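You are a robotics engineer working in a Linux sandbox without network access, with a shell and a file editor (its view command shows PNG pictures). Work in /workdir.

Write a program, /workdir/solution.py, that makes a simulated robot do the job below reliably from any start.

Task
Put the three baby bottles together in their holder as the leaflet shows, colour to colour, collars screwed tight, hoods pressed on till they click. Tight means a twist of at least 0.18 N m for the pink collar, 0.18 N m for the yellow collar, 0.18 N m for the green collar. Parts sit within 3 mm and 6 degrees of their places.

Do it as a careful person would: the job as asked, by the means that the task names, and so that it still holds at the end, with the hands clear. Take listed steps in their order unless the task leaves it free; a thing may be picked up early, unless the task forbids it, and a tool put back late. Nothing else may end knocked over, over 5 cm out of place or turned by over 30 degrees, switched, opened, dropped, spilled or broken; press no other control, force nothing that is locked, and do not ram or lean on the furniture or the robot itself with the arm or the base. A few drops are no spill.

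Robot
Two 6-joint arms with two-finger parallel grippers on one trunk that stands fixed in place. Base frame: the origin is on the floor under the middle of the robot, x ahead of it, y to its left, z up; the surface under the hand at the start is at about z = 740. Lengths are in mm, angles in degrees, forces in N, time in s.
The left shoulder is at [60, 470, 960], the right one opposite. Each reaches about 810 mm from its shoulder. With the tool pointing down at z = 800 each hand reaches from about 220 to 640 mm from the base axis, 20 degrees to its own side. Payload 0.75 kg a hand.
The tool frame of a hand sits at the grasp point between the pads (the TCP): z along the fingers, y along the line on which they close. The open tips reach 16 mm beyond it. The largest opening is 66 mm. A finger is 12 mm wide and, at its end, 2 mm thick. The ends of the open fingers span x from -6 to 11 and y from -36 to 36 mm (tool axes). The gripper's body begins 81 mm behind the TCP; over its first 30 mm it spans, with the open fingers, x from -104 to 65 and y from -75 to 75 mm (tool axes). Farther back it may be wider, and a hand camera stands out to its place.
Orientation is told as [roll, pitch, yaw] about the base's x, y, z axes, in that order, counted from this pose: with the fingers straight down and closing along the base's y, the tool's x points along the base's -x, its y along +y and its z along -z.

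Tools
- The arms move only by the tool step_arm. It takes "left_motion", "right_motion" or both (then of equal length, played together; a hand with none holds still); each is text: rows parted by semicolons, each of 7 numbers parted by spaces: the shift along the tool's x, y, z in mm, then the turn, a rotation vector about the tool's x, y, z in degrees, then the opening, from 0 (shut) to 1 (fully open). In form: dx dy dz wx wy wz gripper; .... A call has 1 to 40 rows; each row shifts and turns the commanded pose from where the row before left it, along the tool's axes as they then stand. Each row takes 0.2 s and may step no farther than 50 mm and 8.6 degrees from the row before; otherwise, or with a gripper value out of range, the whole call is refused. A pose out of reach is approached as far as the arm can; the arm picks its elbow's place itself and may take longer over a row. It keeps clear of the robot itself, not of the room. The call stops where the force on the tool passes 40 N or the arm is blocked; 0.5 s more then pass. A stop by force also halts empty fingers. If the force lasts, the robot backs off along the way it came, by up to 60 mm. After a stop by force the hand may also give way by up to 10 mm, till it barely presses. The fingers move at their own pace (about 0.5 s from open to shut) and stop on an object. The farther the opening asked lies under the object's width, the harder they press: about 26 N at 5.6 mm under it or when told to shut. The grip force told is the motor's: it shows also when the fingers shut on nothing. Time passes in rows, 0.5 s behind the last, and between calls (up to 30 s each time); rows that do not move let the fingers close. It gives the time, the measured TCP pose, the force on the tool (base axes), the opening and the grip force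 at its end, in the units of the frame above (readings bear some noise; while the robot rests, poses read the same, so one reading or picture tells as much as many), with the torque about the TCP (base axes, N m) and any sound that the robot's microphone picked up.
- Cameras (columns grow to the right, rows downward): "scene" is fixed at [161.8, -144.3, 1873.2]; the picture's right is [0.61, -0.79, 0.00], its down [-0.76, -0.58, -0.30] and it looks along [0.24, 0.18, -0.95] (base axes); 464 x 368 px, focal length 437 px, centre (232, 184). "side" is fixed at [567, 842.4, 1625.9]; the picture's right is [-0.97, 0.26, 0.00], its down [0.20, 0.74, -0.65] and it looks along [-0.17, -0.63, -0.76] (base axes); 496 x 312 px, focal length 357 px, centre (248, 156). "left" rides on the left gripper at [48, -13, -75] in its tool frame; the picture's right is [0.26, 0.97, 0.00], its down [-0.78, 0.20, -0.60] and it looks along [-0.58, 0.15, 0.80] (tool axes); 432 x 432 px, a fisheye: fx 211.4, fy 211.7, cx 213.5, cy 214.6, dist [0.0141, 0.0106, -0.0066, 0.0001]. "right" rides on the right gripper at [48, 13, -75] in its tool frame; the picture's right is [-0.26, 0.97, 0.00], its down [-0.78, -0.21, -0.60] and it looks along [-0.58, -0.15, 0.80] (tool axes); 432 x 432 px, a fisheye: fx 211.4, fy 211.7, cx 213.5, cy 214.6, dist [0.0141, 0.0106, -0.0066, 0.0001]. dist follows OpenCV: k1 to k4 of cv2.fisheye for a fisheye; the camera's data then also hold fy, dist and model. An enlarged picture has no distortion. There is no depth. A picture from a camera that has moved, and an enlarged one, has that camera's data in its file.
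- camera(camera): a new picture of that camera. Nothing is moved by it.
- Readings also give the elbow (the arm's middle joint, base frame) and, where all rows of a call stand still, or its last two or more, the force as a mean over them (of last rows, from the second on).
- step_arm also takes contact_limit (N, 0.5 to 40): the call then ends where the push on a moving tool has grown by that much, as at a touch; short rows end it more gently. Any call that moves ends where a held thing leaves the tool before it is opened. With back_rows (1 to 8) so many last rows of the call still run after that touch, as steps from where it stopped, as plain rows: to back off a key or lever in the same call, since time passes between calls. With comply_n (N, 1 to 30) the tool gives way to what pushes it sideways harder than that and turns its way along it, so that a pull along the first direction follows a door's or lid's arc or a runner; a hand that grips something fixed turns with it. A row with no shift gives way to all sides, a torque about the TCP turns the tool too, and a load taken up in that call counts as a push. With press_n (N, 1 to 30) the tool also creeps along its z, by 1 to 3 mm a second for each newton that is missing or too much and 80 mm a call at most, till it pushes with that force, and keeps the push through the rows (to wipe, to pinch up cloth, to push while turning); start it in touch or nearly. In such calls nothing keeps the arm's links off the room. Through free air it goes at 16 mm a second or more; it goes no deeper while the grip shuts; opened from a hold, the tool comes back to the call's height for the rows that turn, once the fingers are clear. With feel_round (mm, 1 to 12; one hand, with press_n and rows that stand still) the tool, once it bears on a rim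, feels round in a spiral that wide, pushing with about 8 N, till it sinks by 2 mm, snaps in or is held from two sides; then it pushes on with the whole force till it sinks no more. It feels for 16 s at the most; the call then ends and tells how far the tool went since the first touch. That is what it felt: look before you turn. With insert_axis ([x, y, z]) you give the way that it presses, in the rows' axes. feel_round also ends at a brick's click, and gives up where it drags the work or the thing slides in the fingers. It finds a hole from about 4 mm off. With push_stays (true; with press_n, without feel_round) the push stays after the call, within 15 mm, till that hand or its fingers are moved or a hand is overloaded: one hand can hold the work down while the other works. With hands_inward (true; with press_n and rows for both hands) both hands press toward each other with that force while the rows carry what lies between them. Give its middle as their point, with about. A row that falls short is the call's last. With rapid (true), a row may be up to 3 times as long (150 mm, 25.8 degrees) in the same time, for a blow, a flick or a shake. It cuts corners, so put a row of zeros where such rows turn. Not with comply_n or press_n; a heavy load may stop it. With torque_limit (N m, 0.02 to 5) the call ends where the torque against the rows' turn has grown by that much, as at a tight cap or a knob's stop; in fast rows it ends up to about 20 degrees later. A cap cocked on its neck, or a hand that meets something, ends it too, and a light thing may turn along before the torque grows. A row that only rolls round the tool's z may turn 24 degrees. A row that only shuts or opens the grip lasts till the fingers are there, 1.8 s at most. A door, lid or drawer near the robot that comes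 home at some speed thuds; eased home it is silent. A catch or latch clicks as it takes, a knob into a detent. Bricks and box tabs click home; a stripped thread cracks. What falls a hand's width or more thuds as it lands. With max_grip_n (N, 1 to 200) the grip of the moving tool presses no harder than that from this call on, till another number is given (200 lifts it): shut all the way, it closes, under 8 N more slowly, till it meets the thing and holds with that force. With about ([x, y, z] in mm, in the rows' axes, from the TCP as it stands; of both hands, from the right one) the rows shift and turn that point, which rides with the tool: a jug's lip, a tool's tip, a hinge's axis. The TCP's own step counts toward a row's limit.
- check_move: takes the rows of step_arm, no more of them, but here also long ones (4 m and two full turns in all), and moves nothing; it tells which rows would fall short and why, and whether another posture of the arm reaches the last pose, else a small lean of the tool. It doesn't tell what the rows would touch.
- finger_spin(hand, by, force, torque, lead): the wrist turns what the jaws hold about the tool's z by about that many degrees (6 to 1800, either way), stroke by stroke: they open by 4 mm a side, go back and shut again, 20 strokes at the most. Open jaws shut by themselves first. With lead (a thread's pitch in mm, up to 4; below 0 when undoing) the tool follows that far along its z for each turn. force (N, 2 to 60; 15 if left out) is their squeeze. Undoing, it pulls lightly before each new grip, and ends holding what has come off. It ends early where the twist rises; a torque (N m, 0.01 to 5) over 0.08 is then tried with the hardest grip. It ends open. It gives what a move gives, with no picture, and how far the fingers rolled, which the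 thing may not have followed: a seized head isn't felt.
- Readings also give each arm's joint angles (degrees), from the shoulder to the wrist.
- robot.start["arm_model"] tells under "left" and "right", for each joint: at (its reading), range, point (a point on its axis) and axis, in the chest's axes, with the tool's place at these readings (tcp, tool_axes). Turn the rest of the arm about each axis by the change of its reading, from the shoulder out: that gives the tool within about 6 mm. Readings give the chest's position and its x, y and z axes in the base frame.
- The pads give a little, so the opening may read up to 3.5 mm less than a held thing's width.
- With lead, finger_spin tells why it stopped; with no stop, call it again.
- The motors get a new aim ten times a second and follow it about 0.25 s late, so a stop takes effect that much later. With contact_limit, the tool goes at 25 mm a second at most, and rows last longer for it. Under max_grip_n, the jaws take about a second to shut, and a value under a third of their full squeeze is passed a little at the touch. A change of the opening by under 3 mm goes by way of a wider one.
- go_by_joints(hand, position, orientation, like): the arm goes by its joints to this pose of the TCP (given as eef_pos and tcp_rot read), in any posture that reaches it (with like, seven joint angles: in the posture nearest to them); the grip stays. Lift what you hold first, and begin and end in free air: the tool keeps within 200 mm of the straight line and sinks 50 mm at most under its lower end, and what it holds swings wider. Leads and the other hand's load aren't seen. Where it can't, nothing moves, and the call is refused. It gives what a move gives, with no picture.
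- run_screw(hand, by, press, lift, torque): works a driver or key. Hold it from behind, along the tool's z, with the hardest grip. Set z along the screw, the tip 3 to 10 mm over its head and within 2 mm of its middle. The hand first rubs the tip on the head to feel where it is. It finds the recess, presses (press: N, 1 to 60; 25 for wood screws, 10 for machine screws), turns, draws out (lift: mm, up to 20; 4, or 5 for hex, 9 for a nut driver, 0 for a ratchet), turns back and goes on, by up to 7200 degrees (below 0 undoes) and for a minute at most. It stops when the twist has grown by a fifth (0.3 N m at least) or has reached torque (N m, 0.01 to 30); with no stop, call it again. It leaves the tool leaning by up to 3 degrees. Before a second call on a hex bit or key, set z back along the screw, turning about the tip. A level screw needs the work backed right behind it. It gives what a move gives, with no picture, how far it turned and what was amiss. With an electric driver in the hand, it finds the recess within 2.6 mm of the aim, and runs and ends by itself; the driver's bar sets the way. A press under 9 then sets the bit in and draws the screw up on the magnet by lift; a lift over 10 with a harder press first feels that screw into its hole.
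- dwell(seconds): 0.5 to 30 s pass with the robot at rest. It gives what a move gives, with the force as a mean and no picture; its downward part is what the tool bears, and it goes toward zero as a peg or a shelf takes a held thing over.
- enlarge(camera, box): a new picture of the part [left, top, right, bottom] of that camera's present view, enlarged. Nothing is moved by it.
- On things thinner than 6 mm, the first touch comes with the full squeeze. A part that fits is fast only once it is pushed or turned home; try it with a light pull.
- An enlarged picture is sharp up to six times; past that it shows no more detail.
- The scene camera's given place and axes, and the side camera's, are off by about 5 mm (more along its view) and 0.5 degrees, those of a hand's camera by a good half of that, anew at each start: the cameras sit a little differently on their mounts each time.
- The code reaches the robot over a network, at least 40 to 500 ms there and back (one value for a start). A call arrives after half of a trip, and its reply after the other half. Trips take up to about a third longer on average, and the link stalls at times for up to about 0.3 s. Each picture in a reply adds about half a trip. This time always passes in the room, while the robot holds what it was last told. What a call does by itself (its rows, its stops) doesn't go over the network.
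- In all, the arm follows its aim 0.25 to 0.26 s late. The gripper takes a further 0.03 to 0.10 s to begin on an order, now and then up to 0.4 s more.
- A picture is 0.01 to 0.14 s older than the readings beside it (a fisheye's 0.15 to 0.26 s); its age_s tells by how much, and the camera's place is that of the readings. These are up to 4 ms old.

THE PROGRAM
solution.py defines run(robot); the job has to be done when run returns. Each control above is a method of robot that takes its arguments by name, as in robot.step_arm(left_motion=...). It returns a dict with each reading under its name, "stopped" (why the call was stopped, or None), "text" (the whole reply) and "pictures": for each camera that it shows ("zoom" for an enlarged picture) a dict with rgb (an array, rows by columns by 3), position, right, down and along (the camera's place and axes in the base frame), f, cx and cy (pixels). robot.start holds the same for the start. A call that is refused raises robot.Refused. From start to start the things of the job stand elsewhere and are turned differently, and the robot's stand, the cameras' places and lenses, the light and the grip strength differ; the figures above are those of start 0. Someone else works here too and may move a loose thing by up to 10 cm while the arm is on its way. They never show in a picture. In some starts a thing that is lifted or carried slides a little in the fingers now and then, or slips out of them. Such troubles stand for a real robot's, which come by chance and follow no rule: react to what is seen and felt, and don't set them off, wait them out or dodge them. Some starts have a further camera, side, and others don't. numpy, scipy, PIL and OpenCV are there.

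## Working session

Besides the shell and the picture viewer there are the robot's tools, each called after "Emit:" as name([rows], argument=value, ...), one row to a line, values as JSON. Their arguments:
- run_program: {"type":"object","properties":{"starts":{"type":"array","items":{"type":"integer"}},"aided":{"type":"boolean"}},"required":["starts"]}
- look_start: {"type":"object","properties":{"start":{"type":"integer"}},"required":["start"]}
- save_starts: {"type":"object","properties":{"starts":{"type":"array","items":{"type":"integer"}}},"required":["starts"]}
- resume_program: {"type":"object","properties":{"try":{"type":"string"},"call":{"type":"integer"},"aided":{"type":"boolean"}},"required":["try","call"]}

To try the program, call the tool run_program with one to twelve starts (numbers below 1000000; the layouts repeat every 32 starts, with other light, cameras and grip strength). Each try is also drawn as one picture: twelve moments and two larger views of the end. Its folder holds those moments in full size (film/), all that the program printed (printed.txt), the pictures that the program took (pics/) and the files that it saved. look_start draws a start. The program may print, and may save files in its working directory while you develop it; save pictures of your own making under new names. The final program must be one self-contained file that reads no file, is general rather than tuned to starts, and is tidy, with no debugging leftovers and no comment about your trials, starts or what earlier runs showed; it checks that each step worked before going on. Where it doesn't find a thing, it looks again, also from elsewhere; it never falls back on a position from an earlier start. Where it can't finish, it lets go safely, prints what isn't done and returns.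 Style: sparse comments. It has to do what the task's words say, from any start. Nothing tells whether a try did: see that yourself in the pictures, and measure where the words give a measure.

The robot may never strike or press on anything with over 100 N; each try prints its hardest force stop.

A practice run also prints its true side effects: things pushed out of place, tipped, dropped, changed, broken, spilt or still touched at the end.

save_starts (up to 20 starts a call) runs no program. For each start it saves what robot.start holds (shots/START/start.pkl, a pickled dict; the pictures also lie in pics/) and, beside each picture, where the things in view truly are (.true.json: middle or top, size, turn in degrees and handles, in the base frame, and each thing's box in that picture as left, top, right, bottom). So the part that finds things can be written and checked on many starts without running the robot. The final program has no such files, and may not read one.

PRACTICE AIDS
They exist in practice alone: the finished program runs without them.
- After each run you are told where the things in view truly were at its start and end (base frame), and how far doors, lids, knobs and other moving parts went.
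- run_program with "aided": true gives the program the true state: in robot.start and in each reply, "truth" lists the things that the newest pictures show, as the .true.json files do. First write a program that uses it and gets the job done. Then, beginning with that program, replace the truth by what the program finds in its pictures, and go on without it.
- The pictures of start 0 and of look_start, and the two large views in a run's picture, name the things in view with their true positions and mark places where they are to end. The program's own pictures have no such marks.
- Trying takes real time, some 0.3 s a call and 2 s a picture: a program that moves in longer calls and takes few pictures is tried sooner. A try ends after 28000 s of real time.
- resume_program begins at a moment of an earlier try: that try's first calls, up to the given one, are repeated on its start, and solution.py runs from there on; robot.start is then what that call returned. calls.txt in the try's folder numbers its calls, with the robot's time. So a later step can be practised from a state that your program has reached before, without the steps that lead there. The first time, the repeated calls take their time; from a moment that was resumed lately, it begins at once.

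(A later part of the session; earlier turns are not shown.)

View /workdir/runs/041_start411/film.png

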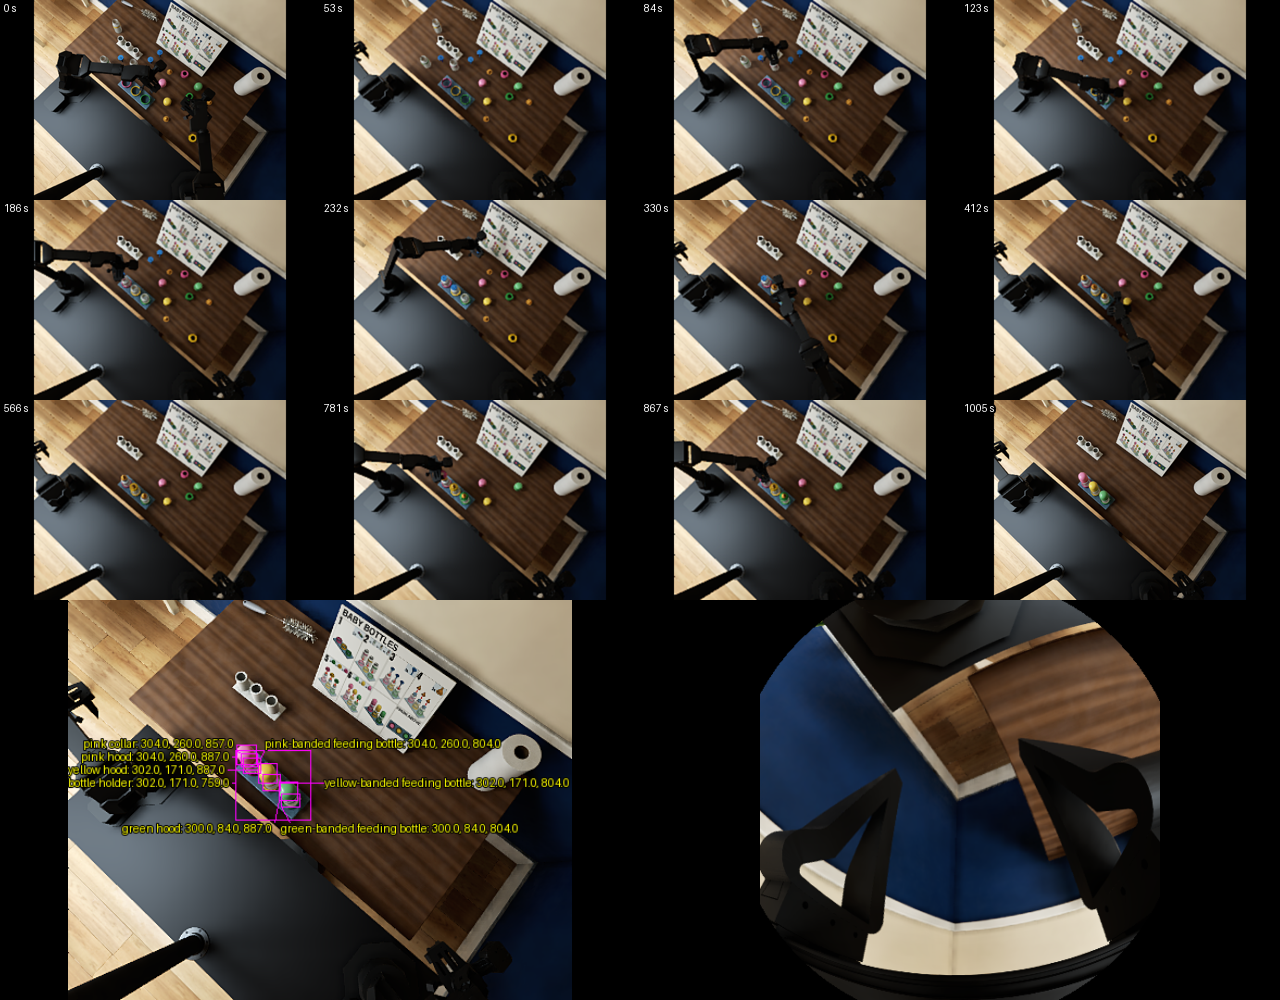

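View /workdir/runs/041_start402/film.png

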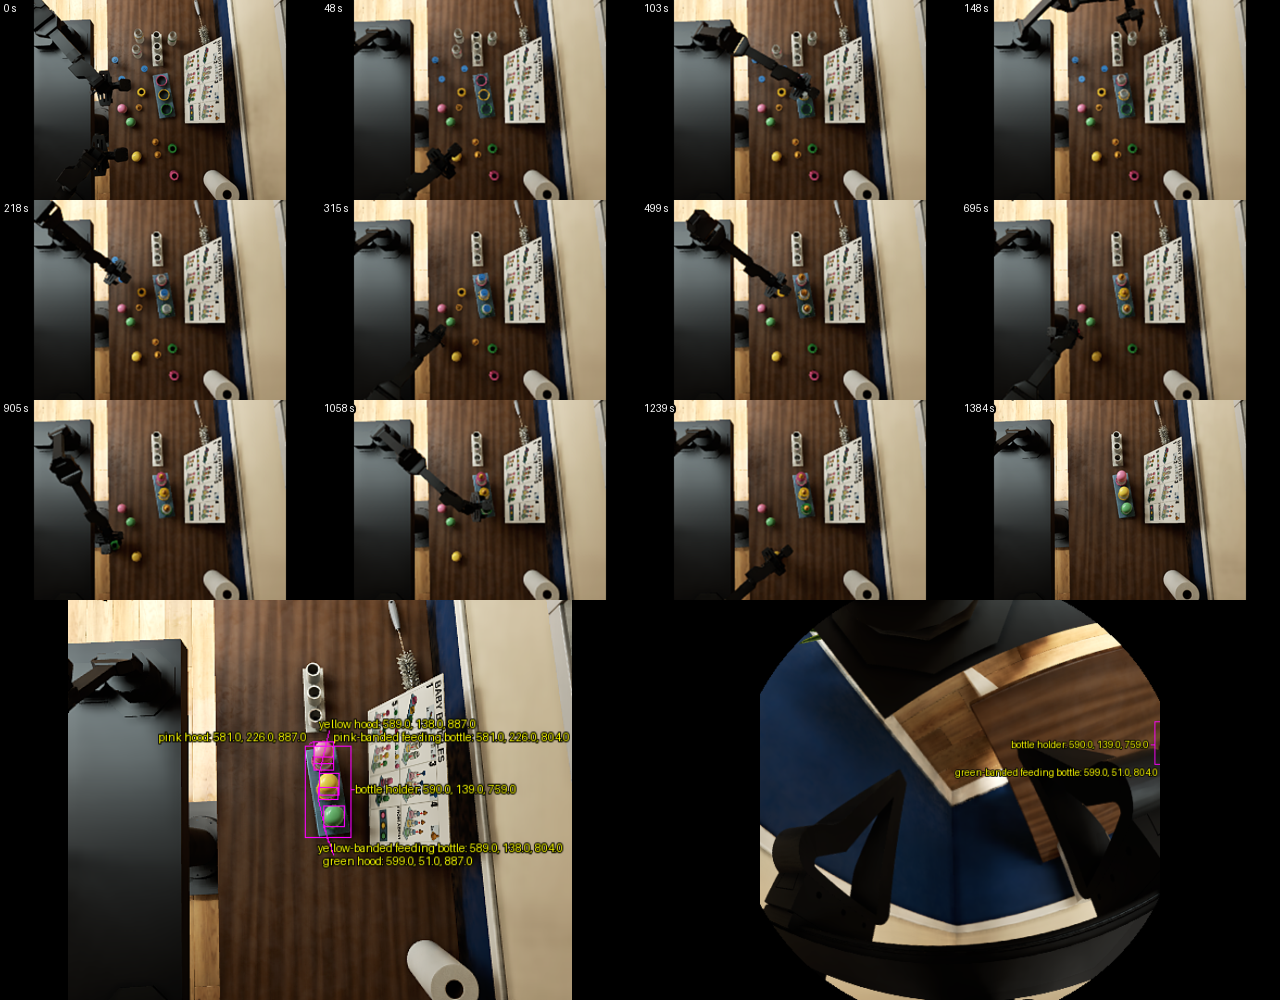

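```bash
cd /workdir && cat runs/041_start411/printed.txt; echo ----; cat runs/041_start402/printed.txt; echo ----; cat runs/041_start360/printed.txt; ls runs/041_start402/film; grep -n -E "^\s*#" solution.py | head -60
```

```text
Planning anew: the teat has moved.
All three bottles are assembled.
----
Planning anew: the yellow collar needs a closer look.
All three bottles are assembled.
----
Trying again: the bottle isn't where it was.
Trying again: the bottle slipped out of the fingers.
Trying again: the green collar isn't where it was.
Trying again: the green collar isn't where it was.
Trying again: the yellow collar has turned in the fingers.
Planning anew: the yellow collar needs a closer look.
All three bottles are assembled.
00_0s.png
01_48s.png
02_103s.png
03_148s.png
04_218s.png
05_315s.png
06_499s.png
07_695s.png
08_905s.png
09_1058s.png
10_1239s.png
11_1384s.png
18:# Where a part is gripped: height over its foot, radius there, and how far the fingertips reach past that point.
22:# Where it goes: its foot over the table, how far above that it enters and is clear, and the push that seats it.
28:# ---------------------------------------------------------------- geometry
191:# ---------------------------------------------------------------- pictures
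373:# ---------------------------------------------------------------- finding things
497:        # a sunlit floor is white too
596:# ---------------------------------------------------------------- arms
632:# z, least x, greatest x and thickness along a finger
657:        # joint offsets, sag, base shift and lean, camera shift and turn
667:    # kinematics as the motors read them
693:    # kinematics as they truly are
767:    # motion
790:        # the joints wander round a centre, so after a short move only part of a miss is lasting
885:# ---------------------------------------------------------------- what stands where
887:# Ways in which a part may have moved between the pads: along the tool's x and z, and round its y.
1190:        # a pose that hides a part of the outline must not gain by that
1240:# ---------------------------------------------------------------- planning
1358:            # a teat turns a little in the fingers, so the next smaller tilt should reach too
1360:            # a hand that leans far sees a collar's way over the neck too poorly
1454:# ---------------------------------------------------------------- the job
1473:    # getting about
1513:    # finding the parts
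1577:    # taking and putting
1660:            # a teat settles by itself, so it may lean a little where the arm's reach ends
1707:            # a part that is nearly home may already hold on to the bottle, so it isn't lifted far again
1793:    # screwing
1926:    # the order of work
```

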